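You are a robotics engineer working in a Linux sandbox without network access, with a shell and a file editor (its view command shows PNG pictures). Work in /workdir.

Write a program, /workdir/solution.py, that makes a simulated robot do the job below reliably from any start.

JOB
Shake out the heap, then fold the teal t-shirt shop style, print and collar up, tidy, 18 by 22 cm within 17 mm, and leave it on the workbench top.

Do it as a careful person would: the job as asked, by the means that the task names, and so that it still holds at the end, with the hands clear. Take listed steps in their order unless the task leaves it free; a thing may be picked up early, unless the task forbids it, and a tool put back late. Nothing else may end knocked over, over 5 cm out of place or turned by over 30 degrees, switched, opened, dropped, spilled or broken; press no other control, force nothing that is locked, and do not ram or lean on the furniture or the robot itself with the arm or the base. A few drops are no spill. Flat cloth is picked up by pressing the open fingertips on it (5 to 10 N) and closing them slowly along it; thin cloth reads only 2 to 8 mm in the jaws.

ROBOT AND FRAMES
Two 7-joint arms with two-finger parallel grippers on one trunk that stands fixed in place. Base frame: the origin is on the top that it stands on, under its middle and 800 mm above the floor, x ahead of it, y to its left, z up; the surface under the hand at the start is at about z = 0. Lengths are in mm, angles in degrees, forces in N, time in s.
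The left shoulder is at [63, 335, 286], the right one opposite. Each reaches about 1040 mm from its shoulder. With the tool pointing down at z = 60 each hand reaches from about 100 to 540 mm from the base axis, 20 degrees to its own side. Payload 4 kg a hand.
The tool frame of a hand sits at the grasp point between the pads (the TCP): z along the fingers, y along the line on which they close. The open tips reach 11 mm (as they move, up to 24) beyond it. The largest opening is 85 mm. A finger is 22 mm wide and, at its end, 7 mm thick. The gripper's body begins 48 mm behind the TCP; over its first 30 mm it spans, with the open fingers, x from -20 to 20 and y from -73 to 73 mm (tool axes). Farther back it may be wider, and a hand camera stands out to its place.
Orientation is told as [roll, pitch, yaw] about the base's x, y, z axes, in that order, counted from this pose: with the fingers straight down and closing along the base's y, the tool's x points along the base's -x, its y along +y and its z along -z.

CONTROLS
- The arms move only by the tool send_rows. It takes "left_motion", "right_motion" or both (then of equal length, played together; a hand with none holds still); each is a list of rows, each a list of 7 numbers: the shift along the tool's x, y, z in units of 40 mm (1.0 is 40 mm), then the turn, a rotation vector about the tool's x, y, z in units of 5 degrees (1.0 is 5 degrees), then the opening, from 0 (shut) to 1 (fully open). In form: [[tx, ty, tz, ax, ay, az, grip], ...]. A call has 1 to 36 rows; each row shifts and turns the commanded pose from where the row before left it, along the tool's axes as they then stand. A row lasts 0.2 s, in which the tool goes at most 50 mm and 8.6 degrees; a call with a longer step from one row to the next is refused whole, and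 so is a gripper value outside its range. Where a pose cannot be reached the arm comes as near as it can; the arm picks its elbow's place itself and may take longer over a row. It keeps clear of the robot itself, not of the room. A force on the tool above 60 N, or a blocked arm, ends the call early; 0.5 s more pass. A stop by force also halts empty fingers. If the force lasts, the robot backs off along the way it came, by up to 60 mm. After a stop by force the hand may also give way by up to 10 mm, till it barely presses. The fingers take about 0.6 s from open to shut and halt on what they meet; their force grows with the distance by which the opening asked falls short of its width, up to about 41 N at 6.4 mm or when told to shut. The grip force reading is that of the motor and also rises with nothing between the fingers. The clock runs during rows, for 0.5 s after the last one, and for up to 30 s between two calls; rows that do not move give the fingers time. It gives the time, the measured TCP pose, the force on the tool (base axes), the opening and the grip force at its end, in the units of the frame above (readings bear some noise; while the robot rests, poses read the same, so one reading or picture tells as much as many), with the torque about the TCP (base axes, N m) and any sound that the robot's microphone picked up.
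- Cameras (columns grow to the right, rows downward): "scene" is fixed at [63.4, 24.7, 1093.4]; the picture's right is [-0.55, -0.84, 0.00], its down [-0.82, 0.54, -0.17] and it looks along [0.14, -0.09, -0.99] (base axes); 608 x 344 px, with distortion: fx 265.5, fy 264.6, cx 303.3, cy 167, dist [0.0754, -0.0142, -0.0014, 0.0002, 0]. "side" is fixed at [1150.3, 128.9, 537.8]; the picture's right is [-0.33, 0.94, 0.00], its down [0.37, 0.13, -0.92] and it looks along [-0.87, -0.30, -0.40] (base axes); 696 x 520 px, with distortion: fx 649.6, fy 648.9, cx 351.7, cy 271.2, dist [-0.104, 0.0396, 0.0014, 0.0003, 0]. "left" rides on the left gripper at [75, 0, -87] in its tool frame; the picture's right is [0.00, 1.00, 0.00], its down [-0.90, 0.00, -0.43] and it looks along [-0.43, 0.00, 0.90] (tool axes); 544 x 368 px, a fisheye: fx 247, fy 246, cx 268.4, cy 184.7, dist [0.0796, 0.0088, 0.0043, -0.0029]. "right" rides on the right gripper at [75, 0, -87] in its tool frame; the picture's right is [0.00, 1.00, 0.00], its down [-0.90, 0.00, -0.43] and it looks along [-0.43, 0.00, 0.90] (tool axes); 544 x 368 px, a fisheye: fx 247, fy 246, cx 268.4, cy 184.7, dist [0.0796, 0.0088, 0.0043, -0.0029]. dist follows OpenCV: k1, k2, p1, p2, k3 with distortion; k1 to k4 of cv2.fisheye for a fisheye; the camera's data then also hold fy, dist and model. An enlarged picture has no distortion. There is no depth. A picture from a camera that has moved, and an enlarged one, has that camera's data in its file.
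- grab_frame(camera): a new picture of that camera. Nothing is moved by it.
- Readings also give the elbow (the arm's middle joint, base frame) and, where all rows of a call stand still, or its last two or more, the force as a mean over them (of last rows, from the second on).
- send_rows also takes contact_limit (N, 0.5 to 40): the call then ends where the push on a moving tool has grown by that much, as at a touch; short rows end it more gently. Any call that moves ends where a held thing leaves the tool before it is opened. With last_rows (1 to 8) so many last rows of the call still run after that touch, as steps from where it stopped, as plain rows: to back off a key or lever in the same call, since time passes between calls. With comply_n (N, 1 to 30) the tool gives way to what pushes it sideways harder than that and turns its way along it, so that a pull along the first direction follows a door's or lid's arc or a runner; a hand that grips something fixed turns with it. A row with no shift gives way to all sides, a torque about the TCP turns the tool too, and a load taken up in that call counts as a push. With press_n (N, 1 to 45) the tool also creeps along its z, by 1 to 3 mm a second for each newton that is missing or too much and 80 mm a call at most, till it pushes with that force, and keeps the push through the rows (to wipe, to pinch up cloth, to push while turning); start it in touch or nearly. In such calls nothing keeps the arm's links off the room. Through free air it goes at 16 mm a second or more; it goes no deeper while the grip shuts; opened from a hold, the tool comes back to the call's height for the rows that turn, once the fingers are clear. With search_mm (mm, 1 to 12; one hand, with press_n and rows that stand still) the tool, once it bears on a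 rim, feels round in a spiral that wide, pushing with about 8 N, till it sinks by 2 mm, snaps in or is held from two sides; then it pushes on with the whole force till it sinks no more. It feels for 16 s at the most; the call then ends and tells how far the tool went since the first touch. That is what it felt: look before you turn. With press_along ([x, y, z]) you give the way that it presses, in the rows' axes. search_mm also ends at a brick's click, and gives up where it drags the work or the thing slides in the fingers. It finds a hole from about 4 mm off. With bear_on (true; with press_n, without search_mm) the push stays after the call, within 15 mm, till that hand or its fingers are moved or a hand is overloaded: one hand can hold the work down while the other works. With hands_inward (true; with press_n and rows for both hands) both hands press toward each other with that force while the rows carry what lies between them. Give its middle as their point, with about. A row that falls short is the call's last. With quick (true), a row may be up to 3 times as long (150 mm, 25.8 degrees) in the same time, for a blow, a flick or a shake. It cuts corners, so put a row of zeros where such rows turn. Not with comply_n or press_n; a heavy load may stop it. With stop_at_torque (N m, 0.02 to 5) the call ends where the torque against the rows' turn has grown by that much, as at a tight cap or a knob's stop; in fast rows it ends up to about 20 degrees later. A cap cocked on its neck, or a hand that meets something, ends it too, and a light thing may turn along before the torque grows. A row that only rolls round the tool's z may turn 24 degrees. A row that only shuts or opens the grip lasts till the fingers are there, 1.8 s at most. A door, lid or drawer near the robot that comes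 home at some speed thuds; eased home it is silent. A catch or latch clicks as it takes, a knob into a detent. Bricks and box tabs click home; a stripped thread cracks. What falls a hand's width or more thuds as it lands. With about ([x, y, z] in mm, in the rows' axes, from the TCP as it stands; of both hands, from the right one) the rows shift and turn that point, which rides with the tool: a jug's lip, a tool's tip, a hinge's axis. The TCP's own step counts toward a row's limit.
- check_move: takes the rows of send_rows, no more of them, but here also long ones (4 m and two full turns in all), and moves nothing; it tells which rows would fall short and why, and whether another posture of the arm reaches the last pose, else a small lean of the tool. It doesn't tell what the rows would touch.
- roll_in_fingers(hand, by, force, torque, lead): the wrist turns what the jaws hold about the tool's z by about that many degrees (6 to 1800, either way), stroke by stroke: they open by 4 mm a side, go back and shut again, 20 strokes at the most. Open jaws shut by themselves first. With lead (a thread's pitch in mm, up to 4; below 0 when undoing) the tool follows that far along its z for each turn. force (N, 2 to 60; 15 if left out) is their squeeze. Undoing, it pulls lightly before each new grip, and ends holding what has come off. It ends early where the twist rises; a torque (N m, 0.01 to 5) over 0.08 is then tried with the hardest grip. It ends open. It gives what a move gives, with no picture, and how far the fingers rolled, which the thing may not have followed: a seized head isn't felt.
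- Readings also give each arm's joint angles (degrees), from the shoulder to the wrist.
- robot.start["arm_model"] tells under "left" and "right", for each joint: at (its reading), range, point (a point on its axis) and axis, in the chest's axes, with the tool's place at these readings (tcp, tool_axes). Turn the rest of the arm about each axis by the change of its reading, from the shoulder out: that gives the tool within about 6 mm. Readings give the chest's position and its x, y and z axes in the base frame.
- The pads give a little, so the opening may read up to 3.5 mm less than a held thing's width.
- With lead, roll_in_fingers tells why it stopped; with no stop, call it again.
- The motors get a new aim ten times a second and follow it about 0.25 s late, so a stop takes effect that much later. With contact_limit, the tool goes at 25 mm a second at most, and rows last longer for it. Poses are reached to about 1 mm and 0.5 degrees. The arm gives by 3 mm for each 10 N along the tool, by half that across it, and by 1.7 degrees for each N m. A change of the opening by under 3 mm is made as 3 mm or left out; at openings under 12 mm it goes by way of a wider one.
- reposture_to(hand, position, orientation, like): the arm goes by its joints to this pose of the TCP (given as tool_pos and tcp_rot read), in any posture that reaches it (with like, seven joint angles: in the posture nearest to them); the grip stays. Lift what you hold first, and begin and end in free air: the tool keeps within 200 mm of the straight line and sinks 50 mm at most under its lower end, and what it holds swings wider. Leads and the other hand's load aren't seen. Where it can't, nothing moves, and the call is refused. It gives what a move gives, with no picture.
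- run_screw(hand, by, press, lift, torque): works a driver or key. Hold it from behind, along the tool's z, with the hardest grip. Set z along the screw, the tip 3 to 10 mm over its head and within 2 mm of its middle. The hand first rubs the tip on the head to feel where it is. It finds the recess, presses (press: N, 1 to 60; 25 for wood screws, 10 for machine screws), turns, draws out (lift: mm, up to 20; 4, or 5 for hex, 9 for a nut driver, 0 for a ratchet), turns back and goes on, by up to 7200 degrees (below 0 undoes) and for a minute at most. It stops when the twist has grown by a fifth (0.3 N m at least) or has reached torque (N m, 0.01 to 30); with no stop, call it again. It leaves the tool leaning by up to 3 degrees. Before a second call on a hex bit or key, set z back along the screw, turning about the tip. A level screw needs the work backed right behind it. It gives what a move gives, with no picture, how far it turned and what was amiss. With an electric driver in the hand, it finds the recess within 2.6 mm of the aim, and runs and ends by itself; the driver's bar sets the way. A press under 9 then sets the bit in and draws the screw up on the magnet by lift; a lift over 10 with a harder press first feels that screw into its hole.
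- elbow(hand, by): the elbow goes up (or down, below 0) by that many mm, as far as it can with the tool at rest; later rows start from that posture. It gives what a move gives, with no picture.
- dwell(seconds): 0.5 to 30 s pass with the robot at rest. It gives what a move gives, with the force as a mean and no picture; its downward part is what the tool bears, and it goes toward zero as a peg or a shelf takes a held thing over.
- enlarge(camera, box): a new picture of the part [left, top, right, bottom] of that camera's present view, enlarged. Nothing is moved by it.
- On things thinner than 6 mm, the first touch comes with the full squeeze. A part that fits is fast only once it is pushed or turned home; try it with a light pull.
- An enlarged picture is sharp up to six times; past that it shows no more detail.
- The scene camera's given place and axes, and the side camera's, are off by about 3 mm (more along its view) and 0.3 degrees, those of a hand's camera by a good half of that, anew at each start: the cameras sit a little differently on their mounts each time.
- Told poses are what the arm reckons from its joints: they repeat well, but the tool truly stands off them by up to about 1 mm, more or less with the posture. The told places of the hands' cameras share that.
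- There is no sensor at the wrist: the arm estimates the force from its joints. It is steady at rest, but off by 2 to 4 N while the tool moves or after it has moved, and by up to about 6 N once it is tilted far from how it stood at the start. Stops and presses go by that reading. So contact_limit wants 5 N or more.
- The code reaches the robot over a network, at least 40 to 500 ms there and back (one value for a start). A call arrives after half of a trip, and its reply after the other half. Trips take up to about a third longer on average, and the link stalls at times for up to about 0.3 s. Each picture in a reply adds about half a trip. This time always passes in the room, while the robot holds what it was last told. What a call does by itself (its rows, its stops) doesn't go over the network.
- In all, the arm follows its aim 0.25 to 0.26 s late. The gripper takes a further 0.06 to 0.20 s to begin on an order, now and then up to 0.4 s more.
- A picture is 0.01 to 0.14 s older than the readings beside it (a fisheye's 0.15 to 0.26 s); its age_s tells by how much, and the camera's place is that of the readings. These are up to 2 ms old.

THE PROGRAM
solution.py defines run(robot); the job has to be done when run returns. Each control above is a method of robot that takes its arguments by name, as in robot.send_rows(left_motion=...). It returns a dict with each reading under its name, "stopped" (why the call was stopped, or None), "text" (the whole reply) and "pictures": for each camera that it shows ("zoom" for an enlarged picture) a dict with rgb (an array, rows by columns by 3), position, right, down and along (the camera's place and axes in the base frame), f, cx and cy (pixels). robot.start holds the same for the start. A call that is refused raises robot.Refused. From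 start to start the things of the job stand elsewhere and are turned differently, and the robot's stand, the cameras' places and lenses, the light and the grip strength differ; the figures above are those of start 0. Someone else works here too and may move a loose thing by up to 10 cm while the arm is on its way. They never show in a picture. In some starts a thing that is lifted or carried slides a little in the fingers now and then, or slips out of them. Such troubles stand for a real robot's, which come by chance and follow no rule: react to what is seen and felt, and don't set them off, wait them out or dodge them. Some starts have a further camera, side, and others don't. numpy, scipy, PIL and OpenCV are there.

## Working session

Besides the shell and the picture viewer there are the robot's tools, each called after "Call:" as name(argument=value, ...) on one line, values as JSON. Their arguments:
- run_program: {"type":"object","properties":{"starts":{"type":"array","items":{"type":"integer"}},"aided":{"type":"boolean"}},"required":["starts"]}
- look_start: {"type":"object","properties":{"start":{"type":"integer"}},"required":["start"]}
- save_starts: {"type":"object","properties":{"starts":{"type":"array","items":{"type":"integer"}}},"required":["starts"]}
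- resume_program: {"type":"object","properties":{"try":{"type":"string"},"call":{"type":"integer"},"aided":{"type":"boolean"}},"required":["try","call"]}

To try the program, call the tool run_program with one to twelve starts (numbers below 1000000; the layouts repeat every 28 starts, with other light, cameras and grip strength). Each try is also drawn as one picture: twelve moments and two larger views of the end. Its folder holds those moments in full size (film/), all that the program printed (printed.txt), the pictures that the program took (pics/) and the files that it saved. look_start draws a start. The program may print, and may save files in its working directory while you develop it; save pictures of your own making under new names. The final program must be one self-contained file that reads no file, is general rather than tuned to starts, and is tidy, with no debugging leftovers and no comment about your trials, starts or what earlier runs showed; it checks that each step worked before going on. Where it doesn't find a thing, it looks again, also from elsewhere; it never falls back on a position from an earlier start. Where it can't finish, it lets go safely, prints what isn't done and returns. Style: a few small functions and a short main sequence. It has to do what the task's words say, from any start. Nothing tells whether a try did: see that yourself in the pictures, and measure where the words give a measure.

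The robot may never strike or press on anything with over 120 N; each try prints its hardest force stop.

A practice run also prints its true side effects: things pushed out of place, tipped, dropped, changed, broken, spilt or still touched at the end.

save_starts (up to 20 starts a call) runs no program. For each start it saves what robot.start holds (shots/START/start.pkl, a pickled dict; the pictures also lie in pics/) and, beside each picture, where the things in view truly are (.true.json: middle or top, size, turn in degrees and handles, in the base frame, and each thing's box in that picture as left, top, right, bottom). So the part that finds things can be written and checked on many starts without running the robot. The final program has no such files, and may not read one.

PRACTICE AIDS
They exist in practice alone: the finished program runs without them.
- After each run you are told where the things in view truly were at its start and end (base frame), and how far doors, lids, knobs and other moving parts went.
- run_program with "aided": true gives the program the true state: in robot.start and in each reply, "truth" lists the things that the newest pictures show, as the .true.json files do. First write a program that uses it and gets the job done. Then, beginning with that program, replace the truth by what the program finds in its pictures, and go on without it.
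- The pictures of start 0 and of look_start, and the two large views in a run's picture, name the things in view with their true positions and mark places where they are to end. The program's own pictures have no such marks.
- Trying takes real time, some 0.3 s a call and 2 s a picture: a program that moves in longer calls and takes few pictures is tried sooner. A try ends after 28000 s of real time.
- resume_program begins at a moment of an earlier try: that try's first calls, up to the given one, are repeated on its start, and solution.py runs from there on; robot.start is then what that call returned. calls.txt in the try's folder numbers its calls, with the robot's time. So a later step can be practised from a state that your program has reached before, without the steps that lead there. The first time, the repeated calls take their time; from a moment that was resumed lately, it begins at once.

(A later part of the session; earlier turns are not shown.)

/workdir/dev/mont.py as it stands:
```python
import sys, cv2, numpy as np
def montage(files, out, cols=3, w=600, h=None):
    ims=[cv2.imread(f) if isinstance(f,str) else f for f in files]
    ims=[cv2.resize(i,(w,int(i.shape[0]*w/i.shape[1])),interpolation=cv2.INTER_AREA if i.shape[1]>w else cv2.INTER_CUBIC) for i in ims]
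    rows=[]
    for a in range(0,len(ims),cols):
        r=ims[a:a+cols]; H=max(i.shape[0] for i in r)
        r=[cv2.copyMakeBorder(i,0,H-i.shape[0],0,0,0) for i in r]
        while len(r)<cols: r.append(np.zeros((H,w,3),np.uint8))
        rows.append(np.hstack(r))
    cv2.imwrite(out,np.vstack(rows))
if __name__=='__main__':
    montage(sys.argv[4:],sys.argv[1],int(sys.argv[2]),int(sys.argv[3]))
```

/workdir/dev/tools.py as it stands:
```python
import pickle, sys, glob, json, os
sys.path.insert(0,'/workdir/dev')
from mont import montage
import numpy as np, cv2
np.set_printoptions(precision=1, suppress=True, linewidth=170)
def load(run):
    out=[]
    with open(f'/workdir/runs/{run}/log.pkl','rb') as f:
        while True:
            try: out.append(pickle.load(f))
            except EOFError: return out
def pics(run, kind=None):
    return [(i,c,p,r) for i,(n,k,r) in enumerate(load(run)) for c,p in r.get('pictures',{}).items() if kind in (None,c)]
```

View /workdir/v/a.png

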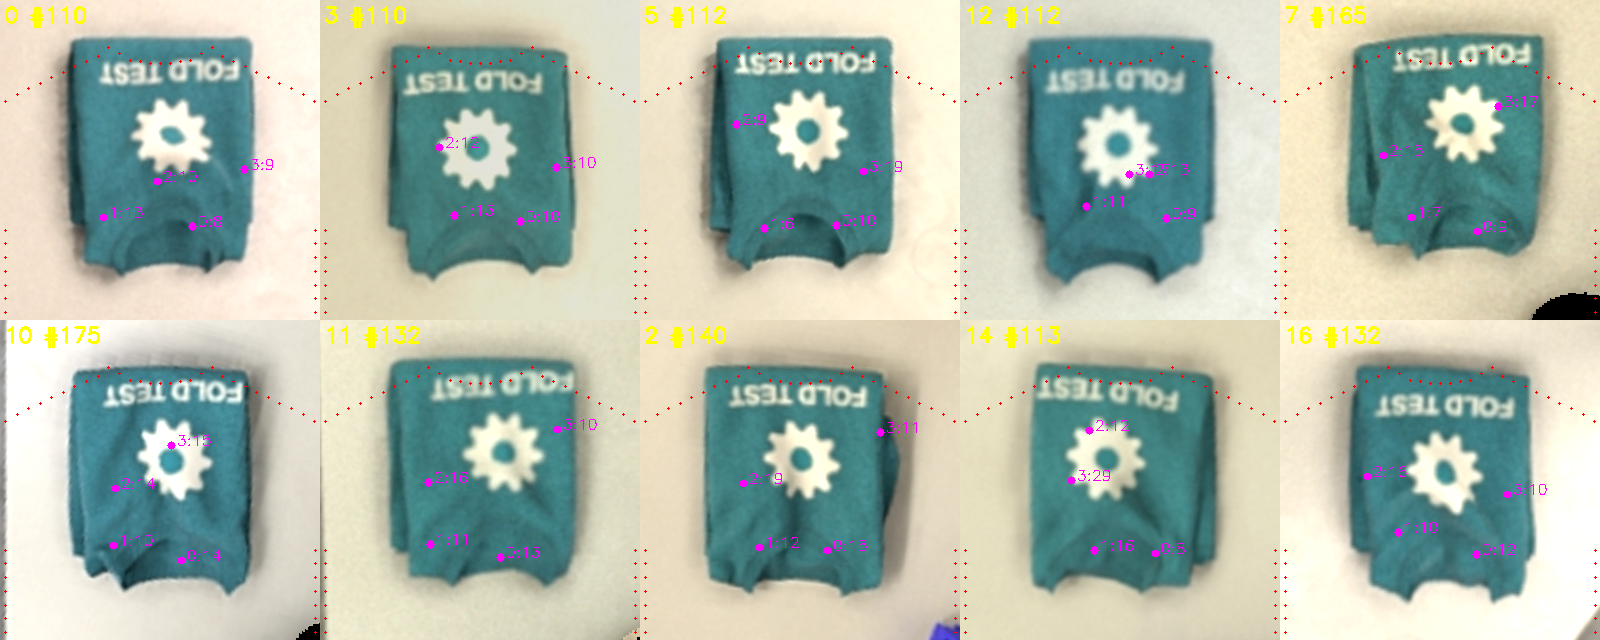

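```bash
cd /workdir; rm -f v/a.png; python3 dev/sights.py 10 012_start4:1: 012_start7:1: 012_start10:1:11 012_start11:1: 012_start2:1: 012_start14:1: 012_start16:1: 012_start6:1:; for s in 4 7 10 11; do echo == $s; grep 'NOTE\|REFUSED\|STOP=[^t]' runs/012_start$s/log.txt | grep -v ' grip \|option\|sleeve hand' | cut -c1-165 | uniq; done
```

```text
== 4
NOTE #12 t=19.9 area 26400 share 0.19 print 0 folding -
NOTE #12 t=19.9 body 0.04 low [-246. -182.] high [-10. -10.]
#16 send_rows t=55.4 real=174 left_motion=8 contact_limit=6 STOP=stopped in row 8 (left hand): the force on the tool changed by as much as was asked; the commanded p
NOTE #27 t=85.6 area 44448 share 0.26 print 80 folding -
NOTE #27 t=85.6 body 0.18 low [-244. -422.] high [ 27. -29.]
NOTE #27 t=85.6 chosen [440. -48. -45.] costs [240, 5]
#31 send_rows t=107.2 real=371 left_motion=7 contact_limit=6 STOP=stopped in row 6 (left hand): the force on the tool changed by as much as was asked; the commanded 
#32 send_rows t=108.8 real=383 right_motion=7 contact_limit=6 STOP=stopped in row 5 (right hand): the force on the tool changed by as much as was asked; the commande
#36 send_rows t=118.1 real=488 left_motion=9 right_motion=9 contact_limit=5 STOP=stopped in row 6 (right hand): the force on the tool changed by as much as was asked
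NOTE #47 t=139.7 area 50892 share 0.33 print 4292 folding -
NOTE #47 t=139.7 body 0.23 low [-225. -207.] high [227.  13.]
#51 send_rows t=170.6 real=626 left_motion=8 contact_limit=6 STOP=stopped in row 7 (left hand): the force on the tool changed by as much as was asked; the commanded 
NOTE #62 t=202.0 area 49336 share 0.29 print 0 folding -
NOTE #62 t=202.0 body 0.43 low [-162. -347.] high [104.   6.]
NOTE #62 t=202.0 chosen [440. -48. -45.] costs [263, 5]
#66 send_rows t=222.2 real=822 left_motion=7 contact_limit=6 STOP=stopped in row 5 (left hand): the force on the tool changed by as much as was asked; the commanded 
#67 send_rows t=224.1 real=836 right_motion=7 contact_limit=6 STOP=stopped in row 6 (right hand): the force on the tool changed by as much as was asked; the commande
NOTE #82 t=257.2 area 81320 share 0.37 print 3940 folding -
NOTE #82 t=257.2 body 0.27 low [-245. -421.] high [210. -20.]
#86 send_rows t=285.4 real=1054 left_motion=8 contact_limit=6 STOP=stopped in row 8 (left hand): the force on the tool changed by as much as was asked; the commanded
NOTE #97 t=314.7 area 60864 share 0.33 print 5628 folding -
NOTE #97 t=314.7 body 0.19 low [-199. -195.] high [238.  18.]
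NOTE #97 t=314.7 chosen [440. -48. -45.] costs [238, 5]
#101 send_rows t=335.0 real=1218 left_motion=7 contact_limit=6 STOP=stopped in row 6 (left hand): the force on the tool changed by as much as was asked; the commande
#102 send_rows t=336.8 real=1228 right_motion=7 contact_limit=6 STOP=stopped in row 6 (right hand): the force on the tool changed by as much as was asked; the comman
#106 send_rows t=347.5 real=1297 left_motion=9 right_motion=9 contact_limit=5 STOP=stopped in row 9 (right hand): the force on the tool changed by as much as was ask
NOTE #117 t=370.0 area 80844 share 0.52 print 0 folding -
NOTE #117 t=370.0 body 0.46 low [-238. -393.] high [200.  16.]
NOTE #117 t=370.0 chosen [ 176. -288.  128.] costs [49]
#121 send_rows t=392.8 real=1403 left_motion=7 contact_limit=6 STOP=stopped in row 5 (left hand): the force on the tool changed by as much as was asked; the commande
#122 send_rows t=394.7 real=1413 right_motion=7 contact_limit=6 STOP=stopped in row 6 (right hand): the force on the tool changed by as much as was asked; the comman
#125 send_rows t=403.1 real=1468 left_motion=9 right_motion=9 contact_limit=5 STOP=stopped in row 6 (right hand): the force on the tool changed by as much as was ask
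NOTE #136 t=424.1 area 109080 share 0.61 print 0 folding -
NOTE #136 t=424.1 body 0.72 low [-234. -424.] high [217. -82.]
== 7
NOTE #12 t=29.6 area 26404 share 0.19 print 0 folding -
NOTE #12 t=29.6 body 0.04 low [-244. -182.] high [-11. -10.]
#16 send_rows t=65.8 real=181 left_motion=8 contact_limit=6 STOP=stopped in row 7 (left hand): the force on the tool changed by as much as was asked; the commanded p
NOTE #27 t=96.2 area 51248 share 0.28 print 804 folding -
NOTE #27 t=96.2 body 0.46 low [-158. -443.] high [ 263. -264.]
NOTE #27 t=96.2 chosen [440. -72. -45.] costs [234, 9]
#31 send_rows t=117.5 real=388 left_motion=7 contact_limit=6 STOP=stopped in row 6 (left hand): the force on the tool changed by as much as was asked; the commanded 
#32 send_rows t=119.3 real=404 right_motion=7 contact_limit=6 STOP=stopped in row 5 (right hand): the force on the tool changed by as much as was asked; the commande
#36 send_rows t=129.5 real=497 left_motion=9 right_motion=9 contact_limit=5 STOP=stopped in row 7 (left hand): the force on the tool changed by as much as was asked;
NOTE #47 t=150.2 area 69728 share 0.37 print 3668 folding -
NOTE #47 t=150.2 body 0.26 low [-240. -274.] high [221.  26.]
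#51 send_rows t=177.0 real=610 right_motion=8 contact_limit=6 STOP=stopped in row 7 (right hand): the force on the tool changed by as much as was asked; the commande
NOTE #63 t=210.7 area 52028 share 0.31 print 292 folding -
NOTE #63 t=210.7 body 0.41 low [-166. -414.] high [51.  5.]
NOTE #63 t=210.7 chosen [440. -48. -45.] costs [242, 4]
#67 send_rows t=233.7 real=796 left_motion=7 contact_limit=6 STOP=stopped in row 5 (left hand): the force on the tool changed by as much as was asked; the commanded 
#68 send_rows t=235.7 real=808 right_motion=7 contact_limit=6 STOP=stopped in row 6 (right hand): the force on the tool changed by as much as was asked; the commande
#71 send_rows t=245.3 real=899 left_motion=9 right_motion=9 contact_limit=5 STOP=stopped in row 9 (left hand): the force on the tool changed by as much as was asked;
NOTE #82 t=267.1 area 87060 share 0.53 print 0 folding -
NOTE #82 t=267.1 body 0.42 low [-241. -379.] high [223.  12.]
NOTE #82 t=267.1 chosen [ 176. -288.  128.] costs [92]
#86 send_rows t=288.6 real=1012 left_motion=7 contact_limit=6 STOP=stopped in row 6 (left hand): the force on the tool changed by as much as was asked; the commanded
#87 send_rows t=290.6 real=1022 right_motion=7 contact_limit=6 STOP=stopped in row 6 (right hand): the force on the tool changed by as much as was asked; the command
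#90 send_rows t=299.7 real=1092 left_motion=9 right_motion=9 contact_limit=5 STOP=stopped in row 7 (right hand): the force on the tool changed by as much as was aske
NOTE #101 t=318.1 area 124864 share 0.67 print 0 folding -
NOTE #101 t=318.1 body 0.71 low [-234. -426.] high [248. -26.]
NOTE #101 t=318.1 chosen [ 440. -336. -135.] costs [283, 372]
#105 send_rows t=345.7 real=1341 left_motion=7 contact_limit=6 STOP=stopped in row 6 (left hand): the force on the tool changed by as much as was asked; the commande
#106 send_rows t=347.6 real=1351 right_motion=7 contact_limit=6 STOP=stopped in row 6 (right hand): the force on the tool changed by as much as was asked; the comman
NOTE #118 t=382.0 area 135076 share 0.77 print 0 folding -
NOTE #118 t=382.0 body 0.97 low [-194. -420.] high [200.  13.]
NOTE #118 t=382.0 fold cost 148 own 32 via [[[-129, -383], [-209, -383], [-134, -383]], [[-168, -105], [-248, -105], [-95, -105]]]
#122 send_rows t=408.0 real=1499 left_motion=7 contact_limit=6 STOP=stopped in row 6 (left hand): the force on the tool changed by as much as was asked; the commande
#123 send_rows t=410.0 real=1509 right_motion=7 contact_limit=6 STOP=stopped in row 6 (right hand): the force on the tool changed by as much as was asked; the comman
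NOTE #132 t=435.8 rect [309. 430.] made 1 low [ -96. -419.] high [213.  10.] fill 0.81 print 0 frame [ 472. -292.  223.]
NOTE #132 t=435.8 fold cost 39 own 14 via [[[123, -366], [123, -366], [48, -366]], [[186, -117], [186, -117], [-14, -117]]]
#136 send_rows t=457.3 real=1590 left_motion=7 contact_limit=6 STOP=stopped in row 6 (left hand): the force on the tool changed by as much as was asked; the commande
#137 send_rows t=459.0 real=1598 right_motion=7 contact_limit=6 STOP=stopped in row 5 (right hand): the force on the tool changed by as much as was asked; the comman
NOTE #146 t=486.9 rect [184. 430.] made 2 low [ -92. -417.] high [92. 13.] fill 0.92 print 0 frame [ 478. -282.  225.]
NOTE #146 t=486.9 fold cost 118 own 116 via [[[-61, -29], [-61, -29], [-61, -403]], [[65, -22], [65, -22], [65, -410]]]
#150 send_rows t=507.8 real=1686 left_motion=7 contact_limit=6 STOP=stopped in row 5 (left hand): the force on the tool changed by as much as was asked; the commande
#151 send_rows t=509.6 real=1693 right_motion=7 contact_limit=6 STOP=stopped in row 5 (right hand): the force on the tool changed by as much as was asked; the comman
NOTE #165 t=556.5 rect [182. 208.] made 3 low [ -91. -195.] high [91. 13.] fill 0.69 print 484 frame [ 303. -114.  224.]
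NOTE #166 t=556.5 end
== 10
NOTE #12 t=18.6 area 26972 share 0.19 print 36 folding -
NOTE #12 t=18.6 body 0.04 low [-243. -186.] high [ -9. -10.]
#16 send_rows t=53.6 real=172 left_motion=8 contact_limit=6 STOP=stopped in row 7 (left hand): the force on the tool changed by as much as was asked; the commanded p
NOTE #27 t=88.0 area 57132 share 0.36 print 0 folding -
NOTE #27 t=88.0 body 0.26 low [-240. -197.] high [152.  10.]
NOTE #27 t=88.0 chosen [ 176. -288.  120.] costs [15, 389]
#31 send_rows t=113.7 real=367 left_motion=7 contact_limit=6 STOP=stopped in row 5 (left hand): the force on the tool changed by as much as was asked; the commanded 
#32 send_rows t=115.5 real=379 right_motion=7 contact_limit=6 STOP=stopped in row 6 (right hand): the force on the tool changed by as much as was asked; the commande
#35 send_rows t=124.8 real=457 left_motion=9 right_motion=9 contact_limit=5 STOP=stopped in row 6 (left hand): the force on the tool changed by as much as was asked;
NOTE #46 t=150.0 area 82544 share 0.50 print 3480 folding -
NOTE #46 t=150.0 body 0.40 low [-240. -348.] high [196.  13.]
NOTE #46 t=150.0 chosen [ 200. -288.  135.] costs [49, 451]
#50 send_rows t=174.8 real=584 left_motion=7 contact_limit=6 STOP=stopped in row 6 (left hand): the force on the tool changed by as much as was asked; the commanded 
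#51 send_rows t=176.5 real=599 right_motion=7 contact_limit=6 STOP=stopped in row 5 (right hand): the force on the tool changed by as much as was asked; the commande
#55 send_rows t=187.4 real=694 left_motion=9 right_motion=9 contact_limit=5 STOP=stopped in row 8 (right hand): the force on the tool changed by as much as was asked
NOTE #66 t=213.8 area 95000 share 0.53 print 0 folding -
NOTE #66 t=213.8 body 0.64 low [-249. -421.] high [ 223. -119.]
NOTE #66 t=213.8 chosen [ 440. -336. -135.] costs [463, 510]
#70 send_rows t=241.2 real=822 left_motion=7 contact_limit=6 STOP=stopped in row 6 (left hand): the force on the tool changed by as much as was asked; the commanded 
#71 send_rows t=243.1 real=833 right_motion=7 contact_limit=6 STOP=stopped in row 6 (right hand): the force on the tool changed by as much as was asked; the commande
NOTE #83 t=277.8 area 137060 share 0.79 print 0 folding -
NOTE #83 t=277.8 body 0.99 low [-209. -421.] high [203.  14.]
NOTE #83 t=277.8 fold cost 296 own 216 via [[[-122, -395], [-232, -395], [-171, -395]], [[-182, -111], [-292, -111], [-111, -111]]]
#87 send_rows t=304.7 real=1015 left_motion=7 contact_limit=6 STOP=stopped in row 6 (left hand): the force on the tool changed by as much as was asked; the commanded
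#88 send_rows t=306.6 real=1025 right_motion=7 contact_limit=6 STOP=stopped in row 6 (right hand): the force on the tool changed by as much as was asked; the command
NOTE #97 t=331.2 rect [350. 434.] made 1 low [-103. -422.] high [247.  12.] fill 0.75 print 0 frame [ 502. -266.  225.]
NOTE #97 t=331.2 fold cost 13 own 13 via [[[123, -390], [123, -390], [34, -390]], [[221, -104], [221, -104], [-65, -104]]]
#101 send_rows t=351.6 real=1139 left_motion=7 contact_limit=6 STOP=stopped in row 6 (left hand): the force on the tool changed by as much as was asked; the commande
#102 send_rows t=353.4 real=1151 right_motion=7 contact_limit=6 STOP=stopped in row 5 (right hand): the force on the tool changed by as much as was asked; the comman
NOTE #111 t=380.1 rect [177. 439.] made 2 low [ -88. -426.] high [88. 13.] fill 0.95 print 0 frame [ 515. -254.  225.]
NOTE #111 t=380.1 fold cost 40 own 41 via [[[-63, -30], [-63, -30], [-63, -410]], [[65, -20], [65, -20], [65, -420]]]
#115 send_rows t=400.2 real=1271 left_motion=7 contact_limit=6 STOP=stopped in row 5 (left hand): the force on the tool changed by as much as was asked; the commande
#116 send_rows t=401.9 real=1280 right_motion=7 contact_limit=6 STOP=stopped in row 5 (right hand): the force on the tool changed by as much as was asked; the comman
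NOTE #125 t=423.7 rect [175. 433.] made 2 low [ -88. -420.] high [88. 13.] fill 0.96 print 0 frame [ 510. -252.  225.]
NOTE #125 t=423.7 fold cost 350 own 41 via [[[-63, -33], [-63, -33], [-63, -407]], [[65, -22], [65, -22], [65, -418]]]
#129 send_rows t=442.7 real=1367 left_motion=7 contact_limit=6 STOP=stopped in row 5 (left hand): the force on the tool changed by as much as was asked; the commande
#130 send_rows t=444.5 real=1375 right_motion=7 contact_limit=6 STOP=stopped in row 6 (right hand): the force on the tool changed by as much as was asked; the comman
NOTE #139 t=465.0 rect [177. 431.] made 2 low [ -88. -418.] high [88. 13.] fill 0.95 print 0 frame [ 509. -251.  225.]
NOTE #139 t=465.0 fold cost 687 own 42 via [[[-59, -33], [-59, -33], [-59, -407]], [[66, -22], [66, -22], [66, -418]]]
#143 send_rows t=483.9 real=1456 left_motion=7 contact_limit=6 STOP=stopped in row 5 (left hand): the force on the tool changed by as much as was asked; the commande
#144 send_rows t=485.6 real=1465 right_motion=7 contact_limit=6 STOP=stopped in row 5 (right hand): the force on the tool changed by as much as was asked; the comman
#147 send_rows t=493.2 real=1522 left_motion=13 right_motion=13 STOP=stopped in row 6 (left hand): the held thing left the tool; the commanded pose is now the measur
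NOTE #155 t=510.1 rect [178. 435.] made 2 low [ -89. -422.] high [89. 13.] fill 0.94 print 0 frame [ 510. -256.  224.]
NOTE #155 t=510.1 fold cost 648 own 41 via [[[-58, -34], [-58, -34], [-58, -406]], [[70, -21], [70, -21], [70, -419]]]
#159 send_rows t=529.7 real=1578 left_motion=7 contact_limit=6 STOP=stopped in row 5 (left hand): the force on the tool changed by as much as was asked; the commande
#160 send_rows t=531.4 real=1585 right_motion=7 contact_limit=6 STOP=stopped in row 5 (right hand): the force on the tool changed by as much as was asked; the comman
NOTE #175 t=578.6 rect [180. 215.] made 3 low [ -90. -202.] high [90. 13.] fill 0.86 print 5772 frame [340. -84. 225.]
NOTE #176 t=578.6 end
== 11
NOTE #12 t=19.4 area 26332 share 0.19 print 4 folding -
NOTE #12 t=19.4 body 0.04 low [-244. -186.] high [-10. -13.]
#16 send_rows t=58.8 real=165 left_motion=8 contact_limit=6 STOP=stopped in row 8 (left hand): the force on the tool changed by as much as was asked; the commanded p
NOTE #27 t=90.7 area 40352 share 0.30 print 0 folding -
NOTE #27 t=90.7 body 0.21 low [-166. -180.] high [269.  -2.]
NOTE #27 t=90.7 chosen [ 176. -288.  128.] costs [32, 263]
#31 send_rows t=110.1 real=361 left_motion=7 contact_limit=6 STOP=stopped in row 6 (left hand): the force on the tool changed by as much as was asked; the commanded 
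#32 send_rows t=112.2 real=374 right_motion=7 contact_limit=6 STOP=stopped in row 6 (right hand): the force on the tool changed by as much as was asked; the commande
#35 send_rows t=121.0 real=433 left_motion=9 right_motion=9 contact_limit=5 STOP=stopped in row 8 (right hand): the force on the tool changed by as much as was asked
NOTE #46 t=140.2 area 92416 share 0.54 print 6628 folding -
NOTE #46 t=140.2 body 0.46 low [-244. -413.] high [207.  16.]
NOTE #46 t=140.2 chosen [ 200. -264.  135.] costs [88, 567]
#50 send_rows t=161.7 real=559 left_motion=7 contact_limit=6 STOP=stopped in row 6 (left hand): the force on the tool changed by as much as was asked; the commanded 
#51 send_rows t=163.6 real=570 right_motion=7 contact_limit=6 STOP=stopped in row 5 (right hand): the force on the tool changed by as much as was asked; the commande
#55 send_rows t=174.9 real=652 left_motion=9 right_motion=9 contact_limit=5 STOP=stopped in row 6 (left hand): the force on the tool changed by as much as was asked;
NOTE #66 t=199.6 area 96008 share 0.58 print 0 folding -
NOTE #66 t=199.6 body 0.70 low [-229. -432.] high [ 238. -123.]
NOTE #66 t=199.6 chosen [ 464. -312. -135.] costs [312, 344]
#70 send_rows t=229.2 real=793 left_motion=7 contact_limit=6 STOP=stopped in row 6 (left hand): the force on the tool changed by as much as was asked; the commanded 
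#71 send_rows t=231.2 real=803 right_motion=7 contact_limit=6 STOP=stopped in row 6 (right hand): the force on the tool changed by as much as was asked; the commande
NOTE #83 t=268.9 area 135420 share 0.80 print 0 folding -
NOTE #83 t=268.9 body 1.00 low [-203. -422.] high [193.  13.]
NOTE #83 t=268.9 fold cost 121 own 45 via [[[-129, -403], [-209, -403], [-134, -403]], [[-176, -105], [-256, -105], [-87, -105]]]
#87 send_rows t=294.5 real=994 left_motion=7 contact_limit=6 STOP=stopped in row 6 (left hand): the force on the tool changed by as much as was asked; the commanded 
#88 send_rows t=296.5 real=1006 right_motion=7 contact_limit=6 STOP=stopped in row 6 (right hand): the force on the tool changed by as much as was asked; the command
NOTE #97 t=322.0 rect [307. 431.] made 1 low [-102. -419.] high [205.  11.] fill 0.83 print 0 frame [ 503. -267.  224.]
NOTE #97 t=322.0 fold cost 22 own 22 via [[[126, -398], [126, -398], [34, -398]], [[178, -104], [178, -104], [-18, -104]]]
#101 send_rows t=343.9 real=1133 left_motion=7 contact_limit=6 STOP=stopped in row 6 (left hand): the force on the tool changed by as much as was asked; the commande
#102 send_rows t=345.8 real=1147 right_motion=7 contact_limit=6 STOP=stopped in row 6 (right hand): the force on the tool changed by as much as was asked; the comman
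NOTE #112 t=374.5 rect [175. 433.] made 2 low [ -87. -420.] high [87. 13.] fill 0.95 print 0 frame [ 516. -253.  226.]
NOTE #112 t=374.5 fold cost 44 own 44 via [[[-61, -29], [-61, -29], [-61, -419]], [[68, -23], [68, -23], [68, -425]]]
#116 send_rows t=396.6 real=1294 left_motion=7 contact_limit=6 STOP=stopped in row 5 (left hand): the force on the tool changed by as much as was asked; the commande
#117 send_rows t=398.5 real=1304 right_motion=7 contact_limit=6 STOP=stopped in row 5 (right hand): the force on the tool changed by as much as was asked; the comman
NOTE #132 t=450.4 rect [177. 215.] made 3 low [ -89. -202.] high [89. 13.] fill 0.83 print 4884 frame [344. -93. 223.]
NOTE #133 t=450.4 end
```

View /workdir/v/a.png

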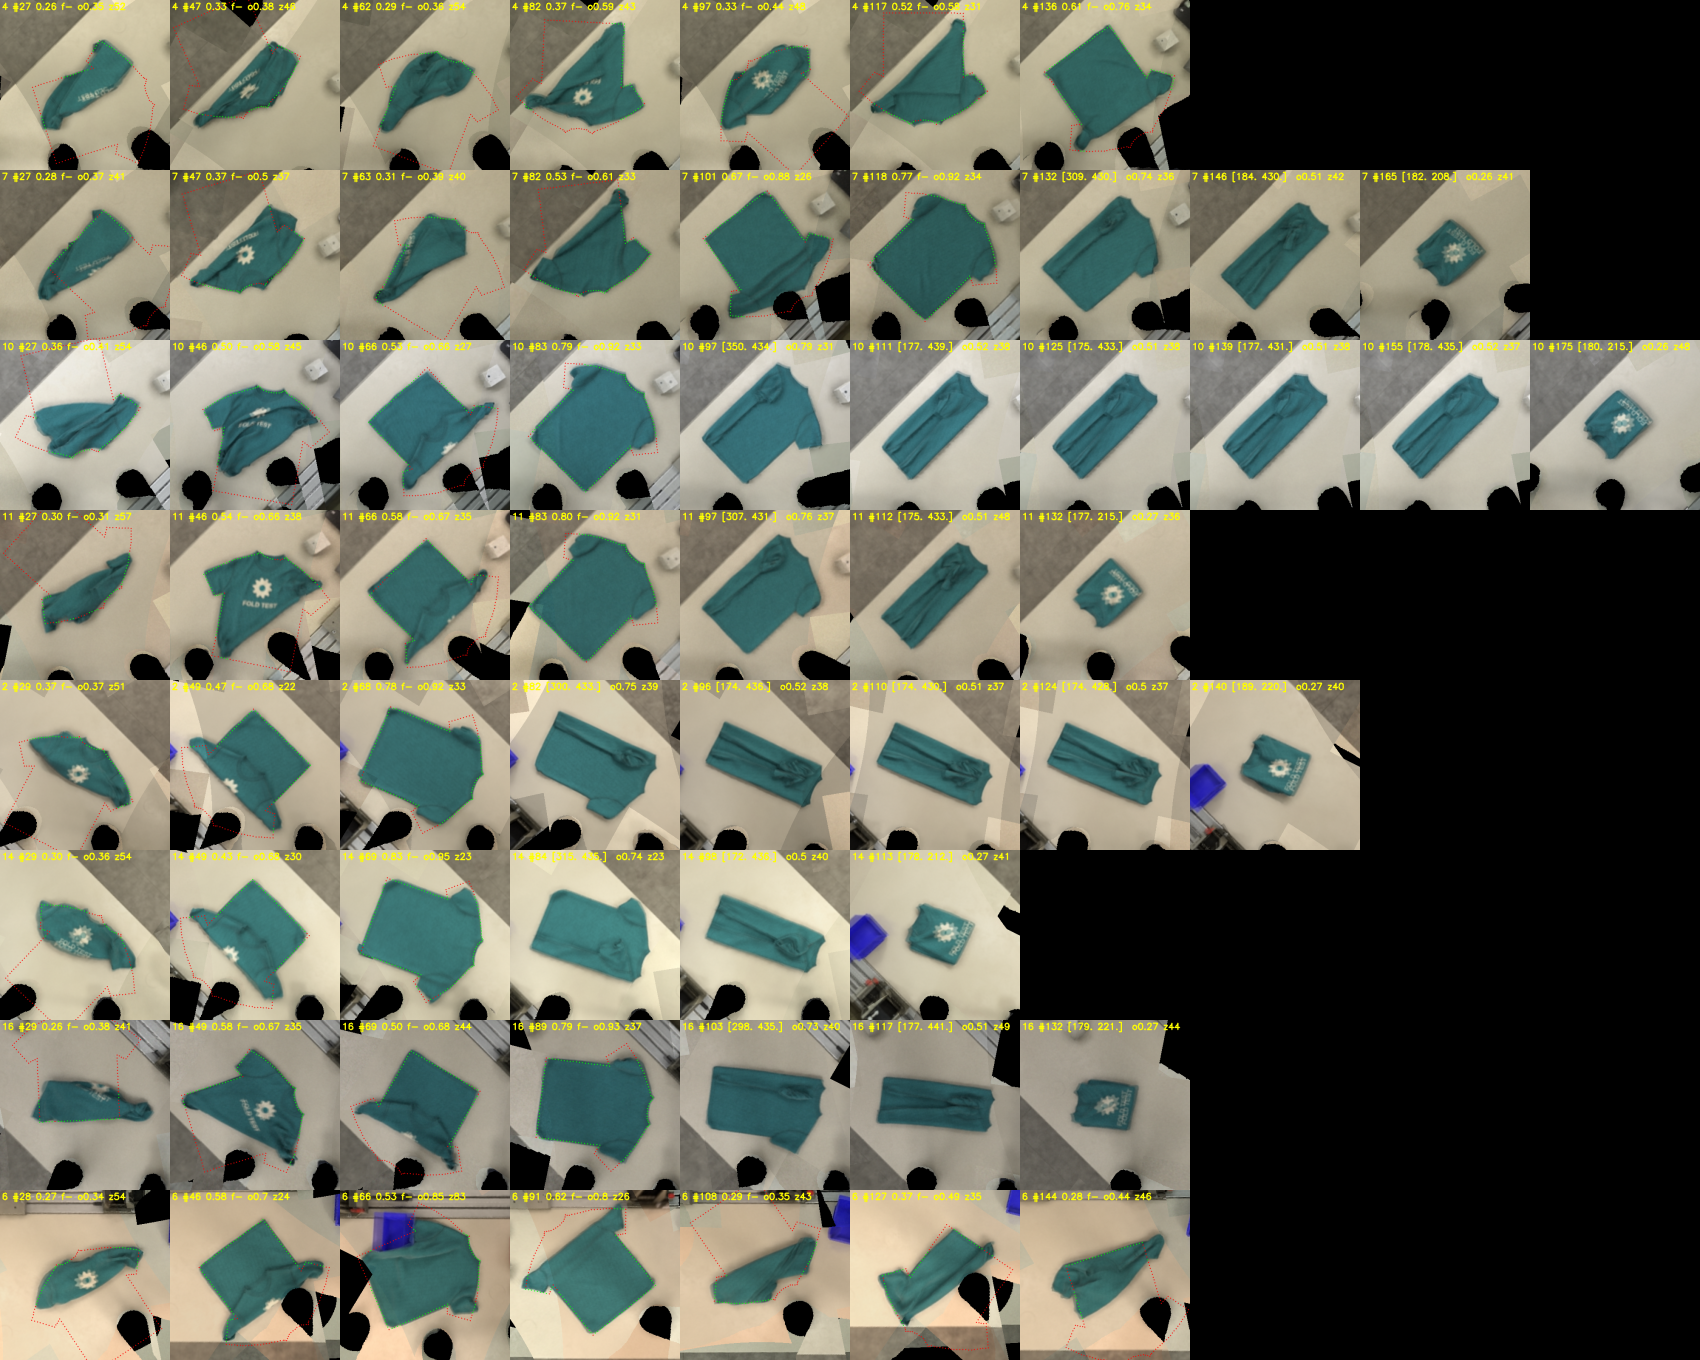

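```bash
cd /workdir; cat > dev/lg.sh <<'E'
#!/bin/sh
# compact log: lg.sh RUN STARTS...
r=$1; shift
for s in "$@"; do echo == $s; grep 'NOTE\|REFUSED\|STOP=\|leant' runs/${r}_start$s/log.txt | grep -v ' grip \|option\|sleeve hand\|as much as was asked\| body \| end$' | sed 's/NOTE //; s/ folding -//; s/  */ /g; s/\. / /g; s/\.\]/]/g' | cut -c1-150 | uniq; done
E
chmod +x dev/lg.sh; for s in 0 3 5 12 2 14 16; do dev/lg.sh 012 $s | grep '==\|rect\|fold cost'; done; for s in 0 3 5 12 7 10 11 2 14 16; do grep TRUTH runs/012_start$s/log.txt | tail -1 | cut -c1-50; done; sed -n '/^NOTE #111 t=380.1 fold/,/^#119/p' runs/012_start10/log.txt | cut -c1-200
```

```text
== 0
#66 t=206.0 fold cost 60 own 0 via [[[163, -113], [163, -113], [20, -113]], [[127, -389], [127, -389], [56, -389]]]
#80 t=261.9 rect [309 431] made 1 low [-219 -419] high [90 12] fill 0.77 print 0 frame [220 -0 23]
#80 t=261.9 fold cost 30 own 29 via [[[-193, -111], [-193, -111], [10, -111]], [[-129, -389], [-129, -389], [-54, -389]]]
#95 t=311.6 rect [183 430] made 2 low [ -92 -417] high [92 13] fill 0.92 print 0 frame [218 -5 24]
#95 t=311.6 fold cost 38 own 39 via [[[-65, -29], [-65, -29], [-65, -419]], [[62, -24], [62, -24], [62, -424]]]
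#110 t=357.8 rect [182 224] made 3 low [ -91 -211] high [91 13] fill 0.93 print 7500 frame [ 320 -232 25]
== 3
#66 t=196.5 fold cost 71 own 11 via [[[161, -101], [241, -101], [102, -101]], [[127, -396], [207, -396], [136, -396]]]
#80 t=251.9 rect [314 425] made 1 low [-213 -416] high [101 9] fill 0.78 print 0 frame [230 30 30]
#80 t=251.9 fold cost 10 own 10 via [[[-186, -113], [-186, -113], [26, -113]], [[-130, -387], [-130, -387], [-30, -387]]]
#95 t=298.9 rect [180 426] made 2 low [ -90 -413] high [90 13] fill 0.90 print 0 frame [230 24 32]
#95 t=298.9 fold cost 39 own 42 via [[[-57, -25], [-57, -25], [-57, -407]], [[63, -27], [63, -27], [63, -405]]]
#110 t=344.4 rect [180 219] made 3 low [ -90 -206] high [90 13] fill 0.83 print 6068 frame [ 365 -184 33]
== 5
#66 t=196.4 fold cost 71 own 11 via [[[162, -111], [242, -111], [101, -111]], [[129, -390], [209, -390], [134, -390]]]
#80 t=250.7 rect [329 428] made 1 low [-232 -419] high [97 9] fill 0.76 print 0 frame [231 20 32]
#80 t=250.7 fold cost 9 own 9 via [[[-202, -108], [-202, -108], [33, -108]], [[-125, -393], [-125, -393], [-44, -393]]]
#95 t=298.4 rect [172 431] made 2 low [ -86 -418] high [86 13] fill 0.95 print 0 frame [236 18 32]
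#95 t=298.4 fold cost 34 own 34 via [[[70, -32], [70, -32], [70, -416]], [[-65, -22], [-65, -22], [-65, -426]]]
#112 t=347.4 rect [178 220] made 3 low [ -89 -207] high [89 13] fill 0.92 print 7488 frame [ 374 -191 30]
== 12
#68 t=194.7 fold cost 67 own 10 via [[[182, -110], [232, -110], [51, -110]], [[128, -395], [178, -395], [105, -395]]]
#82 t=248.4 rect [338 431] made 1 low [-231 -420] high [107 11] fill 0.75 print 0 frame [237 3 24]
#82 t=248.4 fold cost 20 own 20 via [[[-201, -105], [-201, -105], [52, -105]], [[-123, -389], [-123, -389], [-26, -389]]]
#97 t=297.0 rect [185 432] made 2 low [ -93 -419] high [93 13] fill 0.91 print 0 frame [246 5 25]
#97 t=297.0 fold cost 37 own 42 via [[[-61, -20], [-61, -20], [-61, -420]], [[65, -30], [65, -30], [65, -410]]]
#112 t=341.7 rect [186 234] made 3 low [ -93 -221] high [93 13] fill 0.90 print 7488 frame [ 358 -227 26]
== 2
#68 t=216.0 fold cost 70 own 10 via [[[-126, -389], [-206, -389], [-137, -389]], [[-165, -106], [-245, -106], [-98, -106]]]
#82 t=267.2 rect [300 433] made 1 low [ -97 -421] high [203 12] fill 0.83 print 0 frame [269 16 155]
#82 t=267.2 fold cost 9 own 9 via [[[122, -394], [122, -394], [46, -394]], [[174, -114], [174, -114], [-5, -114]]]
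#96 t=312.4 rect [174 436] made 2 low [ -87 -423] high [87 13] fill 0.94 print 0 frame [280 10 156]
#96 t=312.4 fold cost 38 own 41 via [[[-66, -29], [-66, -29], [-66, -419]], [[65, -23], [65, -23], [65, -425]]]
#110 t=358.3 rect [174 430] made 2 low [ -87 -417] high [87 13] fill 0.94 print 0 frame [289 14 157]
#110 t=358.3 fold cost 329 own 43 via [[[-65, -37], [-65, -37], [-65, -411]], [[65, -20], [65, -20], [65, -428]]]
#124 t=404.1 rect [174 428] made 2 low [ -87 -415] high [87 13] fill 0.94 print 0 frame [287 16 156]
#124 t=404.1 fold cost 636 own 43 via [[[-64, -41], [-64, -41], [-64, -407]], [[66, -22], [66, -22], [66, -426]]]
#140 t=455.8 rect [189 220] made 3 low [ -94 -207] high [94 13] fill 0.85 print 5492 frame [376 237 156]
== 14
#69 t=197.7 fold cost 98 own 25 via [[[134, -394], [134, -394], [49, -394]], [[215, -96], [215, -96], [-32, -96]]]
#84 t=251.7 rect [315 435] made 1 low [-217 -422] high [98 14] fill 0.78 print 0 frame [241 -1 159]
#84 t=251.7 fold cost 31 own 1 via [[[-123, -390], [-123, -390], [-43, -390]], [[-171, -118], [-171, -118], [4, -118]]]
#98 t=297.9 rect [172 436] made 2 low [ -86 -423] high [86 13] fill 0.93 print 0 frame [230 4 159]
#98 t=297.9 fold cost 40 own 40 via [[[-63, -20], [-63, -20], [-63, -420]], [[61, -31], [61, -31], [61, -409]]]
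#113 t=341.7 rect [178 212] made 3 low [ -89 -199] high [89 13] fill 0.69 print 0 frame [318 229 159]
== 16
#89 t=283.3 fold cost 73 own 8 via [[[-126, -396], [-126, -396], [-57, -396]], [[-164, -107], [-164, -107], [-19, -107]]]
#103 t=335.1 rect [298 435] made 1 low [ -90 -422] high [208 13] fill 0.81 print 0 frame [329 71 173]
#103 t=335.1 fold cost 53 own 17 via [[[126, -397], [126, -397], [57, -397]], [[167, -110], [167, -110], [16, -110]]]
#117 t=380.1 rect [177 441] made 2 low [ -89 -428] high [89 13] fill 0.91 print 0 frame [342 69 175]
#117 t=380.1 fold cost 39 own 40 via [[[-59, -28], [-59, -28], [-59, -420]], [[70, -29], [70, -29], [70, -419]]]
#132 t=429.0 rect [179 221] made 3 low [ -90 -208] high [90 13] fill 0.90 print 7076 frame [357 323 172]
TRUTH open=0.28 top=38.0 size=[215. 159.] {'centre
TRUTH open=0.27 top=44.0 size=[221. 156.] {'centre
TRUTH open=0.27 top=37.0 size=[216. 161.] {'centre
TRUTH open=0.29 top=37.0 size=[230. 147.] {'centre
TRUTH open=0.26 top=41.0 size=[179. 202.] {'centre
TRUTH open=0.26 top=48.0 size=[172. 202.] {'centre
TRUTH open=0.27 top=36.0 size=[156. 211.] {'centre
TRUTH open=0.27 top=40.0 size=[163. 208.] {'centre
TRUTH open=0.27 top=41.0 size=[176. 178.] {'centre
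TRUTH open=0.27 top=44.0 size=[165. 214.] {'centre
NOTE #111 t=380.1 fold cost 40 own 41 via [[[-63, -30], [-63, -30], [-63, -410]], [[65, -20], [65, -20], [65, -420]]]
NOTE #111 t=380.1 grip left cost 3 swivel 0 lean 21.0
NOTE #111 t=380.1 grip right cost 25 swivel 0 lean -24.5
NOTE #111 t=380.1 grip left cost 3 swivel 0 lean 21.0
#112 reposture_to t=391.5 real=1253 hand=left position=[558, -195, 172] like=[37, 63, 0, 30, 0, 83, -83]
     l p=[557.0, -195.6, 172.2] r=[8, -21, -136] F=[-0.7, -0.4, 1.8] w=85.2 g=0.1 q=[35, 64, -10, 30, -13, 82, -83]
#113 reposture_to t=396.2 real=1257 hand=right position=[464, -309, 172] like=[-13, 16, 0, 123, 0, 34, 58]
     r p=[464.3, -309.4, 172.2] r=[0, 25, -135] F=[-0.9, 0.8, 2.0] w=85.2 g=0.1 q=[-29, 17, -20, 123, -30, 30, 80]
#114 send_rows t=398.5 real=1261 left_motion=6 right_motion=6
     l p=[559.2, -197.0, 40.0] r=[0, -21, -134] F=[-0.9, -0.6, 1.4] w=44.4 g=0.0 q=[37, 83, -8, 9, -13, 91, -84]
     r p=[463.2, -308.5, 39.7] r=[0, 24, -135] F=[-1.6, 0.4, 2.4] w=44.7 g=0.1 q=[-36, 41, -32, 130, -34, 1, 92]
#115 send_rows t=400.2 real=1271 left_motion=7 contact_limit=6 STOP=stopped in row 5 (left hand): the force on the tool changed by as much as was asked; the commanded p
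     l p=[559.7, -197.2, 27.7] r=[0, -21, -134] F=[-0.3, -1.3, 2.7] w=44.7 g=0.2 q=[37, 84, -8, 9, -13, 90, -83]
#116 send_rows t=401.9 real=1280 right_motion=7 contact_limit=6 STOP=stopped in row 5 (right hand): the force on the tool changed by as much as was asked; the commanded 
     r p=[463.7, -309.0, 27.4] r=[0, 24, -135] F=[-3.4, -0.3, 3.2] w=45.3 g=0.7 q=[-36, 44, -32, 130, -33, -1, 92]
#117 send_rows t=404.3 real=1297 left_motion=9 right_motion=9
     l p=[544.6, -181.3, 29.5] r=[0, -21, -135] F=[1.3, -2.5, 4.7] w=2.1 g=24.7 q=[35, 75, -9, 29, -13, 79, -80]
     r p=[448.1, -294.0, 29.4] r=[0, 25, -135] F=[0.3, -0.7, 4.0] w=0.0 g=13.7 q=[-37, 44, -36, 133, -33, -6, 91]
#118 send_rows t=407.3 real=1318 right_motion=8
     r p=[449.1, -293.9, 219.0] r=[0, 24, -135] F=[-1.1, -0.9, 1.3] w=44.1 g=0.1 q=[-29, 10, -21, 121, -27, 38, 73]
#119 send_rows t=409.6 real=1327 left_motion=8
```

```bash
cd /workdir; cat > dev/t27.py <<'E'
# pinches: tip height at contact, lean, forces and width after closing
from tools import *
from scipy.spatial.transform import Rotation
for run in sys.argv[1:]:
    L=load(run); out=[]
    for i,(n,k,r) in enumerate(L):
        if n=='send_rows' and 'contact_limit' not in k and L[i-1][1].get('contact_limit')==6:
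            j=i-1
            while L[j][1].get('contact_limit')==6: j-=1
            t=''
            for h in ('left','right'):
                if h+'_motion' in k:
                    a=L[i-1][2]; b=L[j][2]; ax=Rotation.from_euler('xyz',a[h+'_tcp_rot'],degrees=True).as_matrix()[:,2]; lean=np.degrees(np.arccos(ax[2]))
                    z=a[h+'_tool_pos'][2]-21.9*ax[2]-11*np.sin(np.radians(lean))
                    t+=f" {h[0]}:L{lean:.0f} z{z:.1f} F{a[h+'_force'][2]-b[h+'_force'][2]:.0f}/{r[h+'_force'][2]-b[h+'_force'][2]:.0f} w{r[h+'_gripper_width']}"
            out.append(f'#{i}{t}')
    print(run,*out[-int(os.environ.get('N',4)):],sep='\n   ')
E
python3 dev/t27.py 012_start{0,5,10,2,14,16}
```

```text
012_start0
   #52 l:L0 z2.1 F0/1 w2.8 r:L0 z2.3 F1/2 w3.1
   #72 l:L0 z4.0 F0/3 w4.3 r:L0 z2.4 F2/2 w3.1
   #86 l:L7 z1.8 F1/4 w4.3 r:L14 z1.6 F2/4 w2.5
   #101 l:L10 z3.7 F2/6 w4.3 r:L14 z3.6 F2/2 w2.5
012_start5
   #53 l:L0 z2.7 F0/3 w3.1 r:L0 z2.1 F2/2 w5.3
   #72 l:L0 z5.8 F1/2 w6.7 r:L0 z2.5 F1/2 w2.9
   #86 l:L3 z3.5 F0/1 w3.1 r:L0 z2.3 F2/3 w2.9
   #101 l:L32 z4.5 F-0/2 w2.9 r:L10 z3.4 F3/3 w2.4
012_start10
   #117 l:L21 z3.7 F1/3 w2.1 r:L25 z2.9 F1/2 w0.0
   #131 l:L32 z3.8 F1/2 w2.1 r:L11 z3.4 F1/3 w1.2
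   #145 l:L28 z3.9 F0/2 w1.5 r:L17 z3.1 F2/4 w6.0
   #161 l:L28 z3.5 F1/3 w6.0 r:L17 z3.2 F1/4 w5.1
012_start2
   #88 l:L0 z2.5 F1/3 w3.2 r:L4 z5.3 F2/2 w3.6
   #102 l:L21 z3.4 F1/2 w3.2 r:L0 z4.4 F0/2 w0.0
   #116 l:L21 z3.1 F1/2 w7.1 r:L0 z4.5 F1/3 w0.0
   #130 l:L21 z3.4 F1/1 w6.0 r:L0 z5.0 F1/3 w2.0
012_start14
   #55 l:L0 z3.4 F2/4 w2.4 r:L0 z2.3 F2/6 w4.3
   #75 l:L17 z2.6 F0/2 w2.4 r:L0 z2.3 F3/5 w2.0
   #90 l:L0 z2.8 F2/3 w3.6 r:L0 z4.1 F1/3 w6.9
   #104 l:L21 z4.3 F2/4 w1.5 r:L4 z3.8 F1/6 w4.3
012_start16
   #75 l:L0 z2.8 F0/1 w2.9 r:L0 z2.1 F1/3 w3.2
   #95 l:L0 z2.8 F0/1 w2.9 r:L0 z4.8 F3/4 w6.5
   #109 l:L7 z2.2 F-0/4 w3.2 r:L0 z3.7 F2/4 w5.6
   #123 l:L11 z3.1 F2/1 w5.2 r:L14 z3.7 F2/2 w5.6
```

```bash
cd /workdir; rm -f v/a.png; python3 dev/close.py 7 120 012_start0:-2:-200:2 012_start3:-2:-200:2 012_start5:-2:-200:2 012_start12:-2:-200:2 012_start7:-2:-200:2 012_start10:5:-200:2 012_start10:6:-200:2 012_start11:-2:-200:2 012_start2:4:-200:2 012_start2:5:-200:2 012_start2:6:-200:2 012_start14:-2:-200:2 012_start16:-2:-200:2
```

```text
(no output)
```

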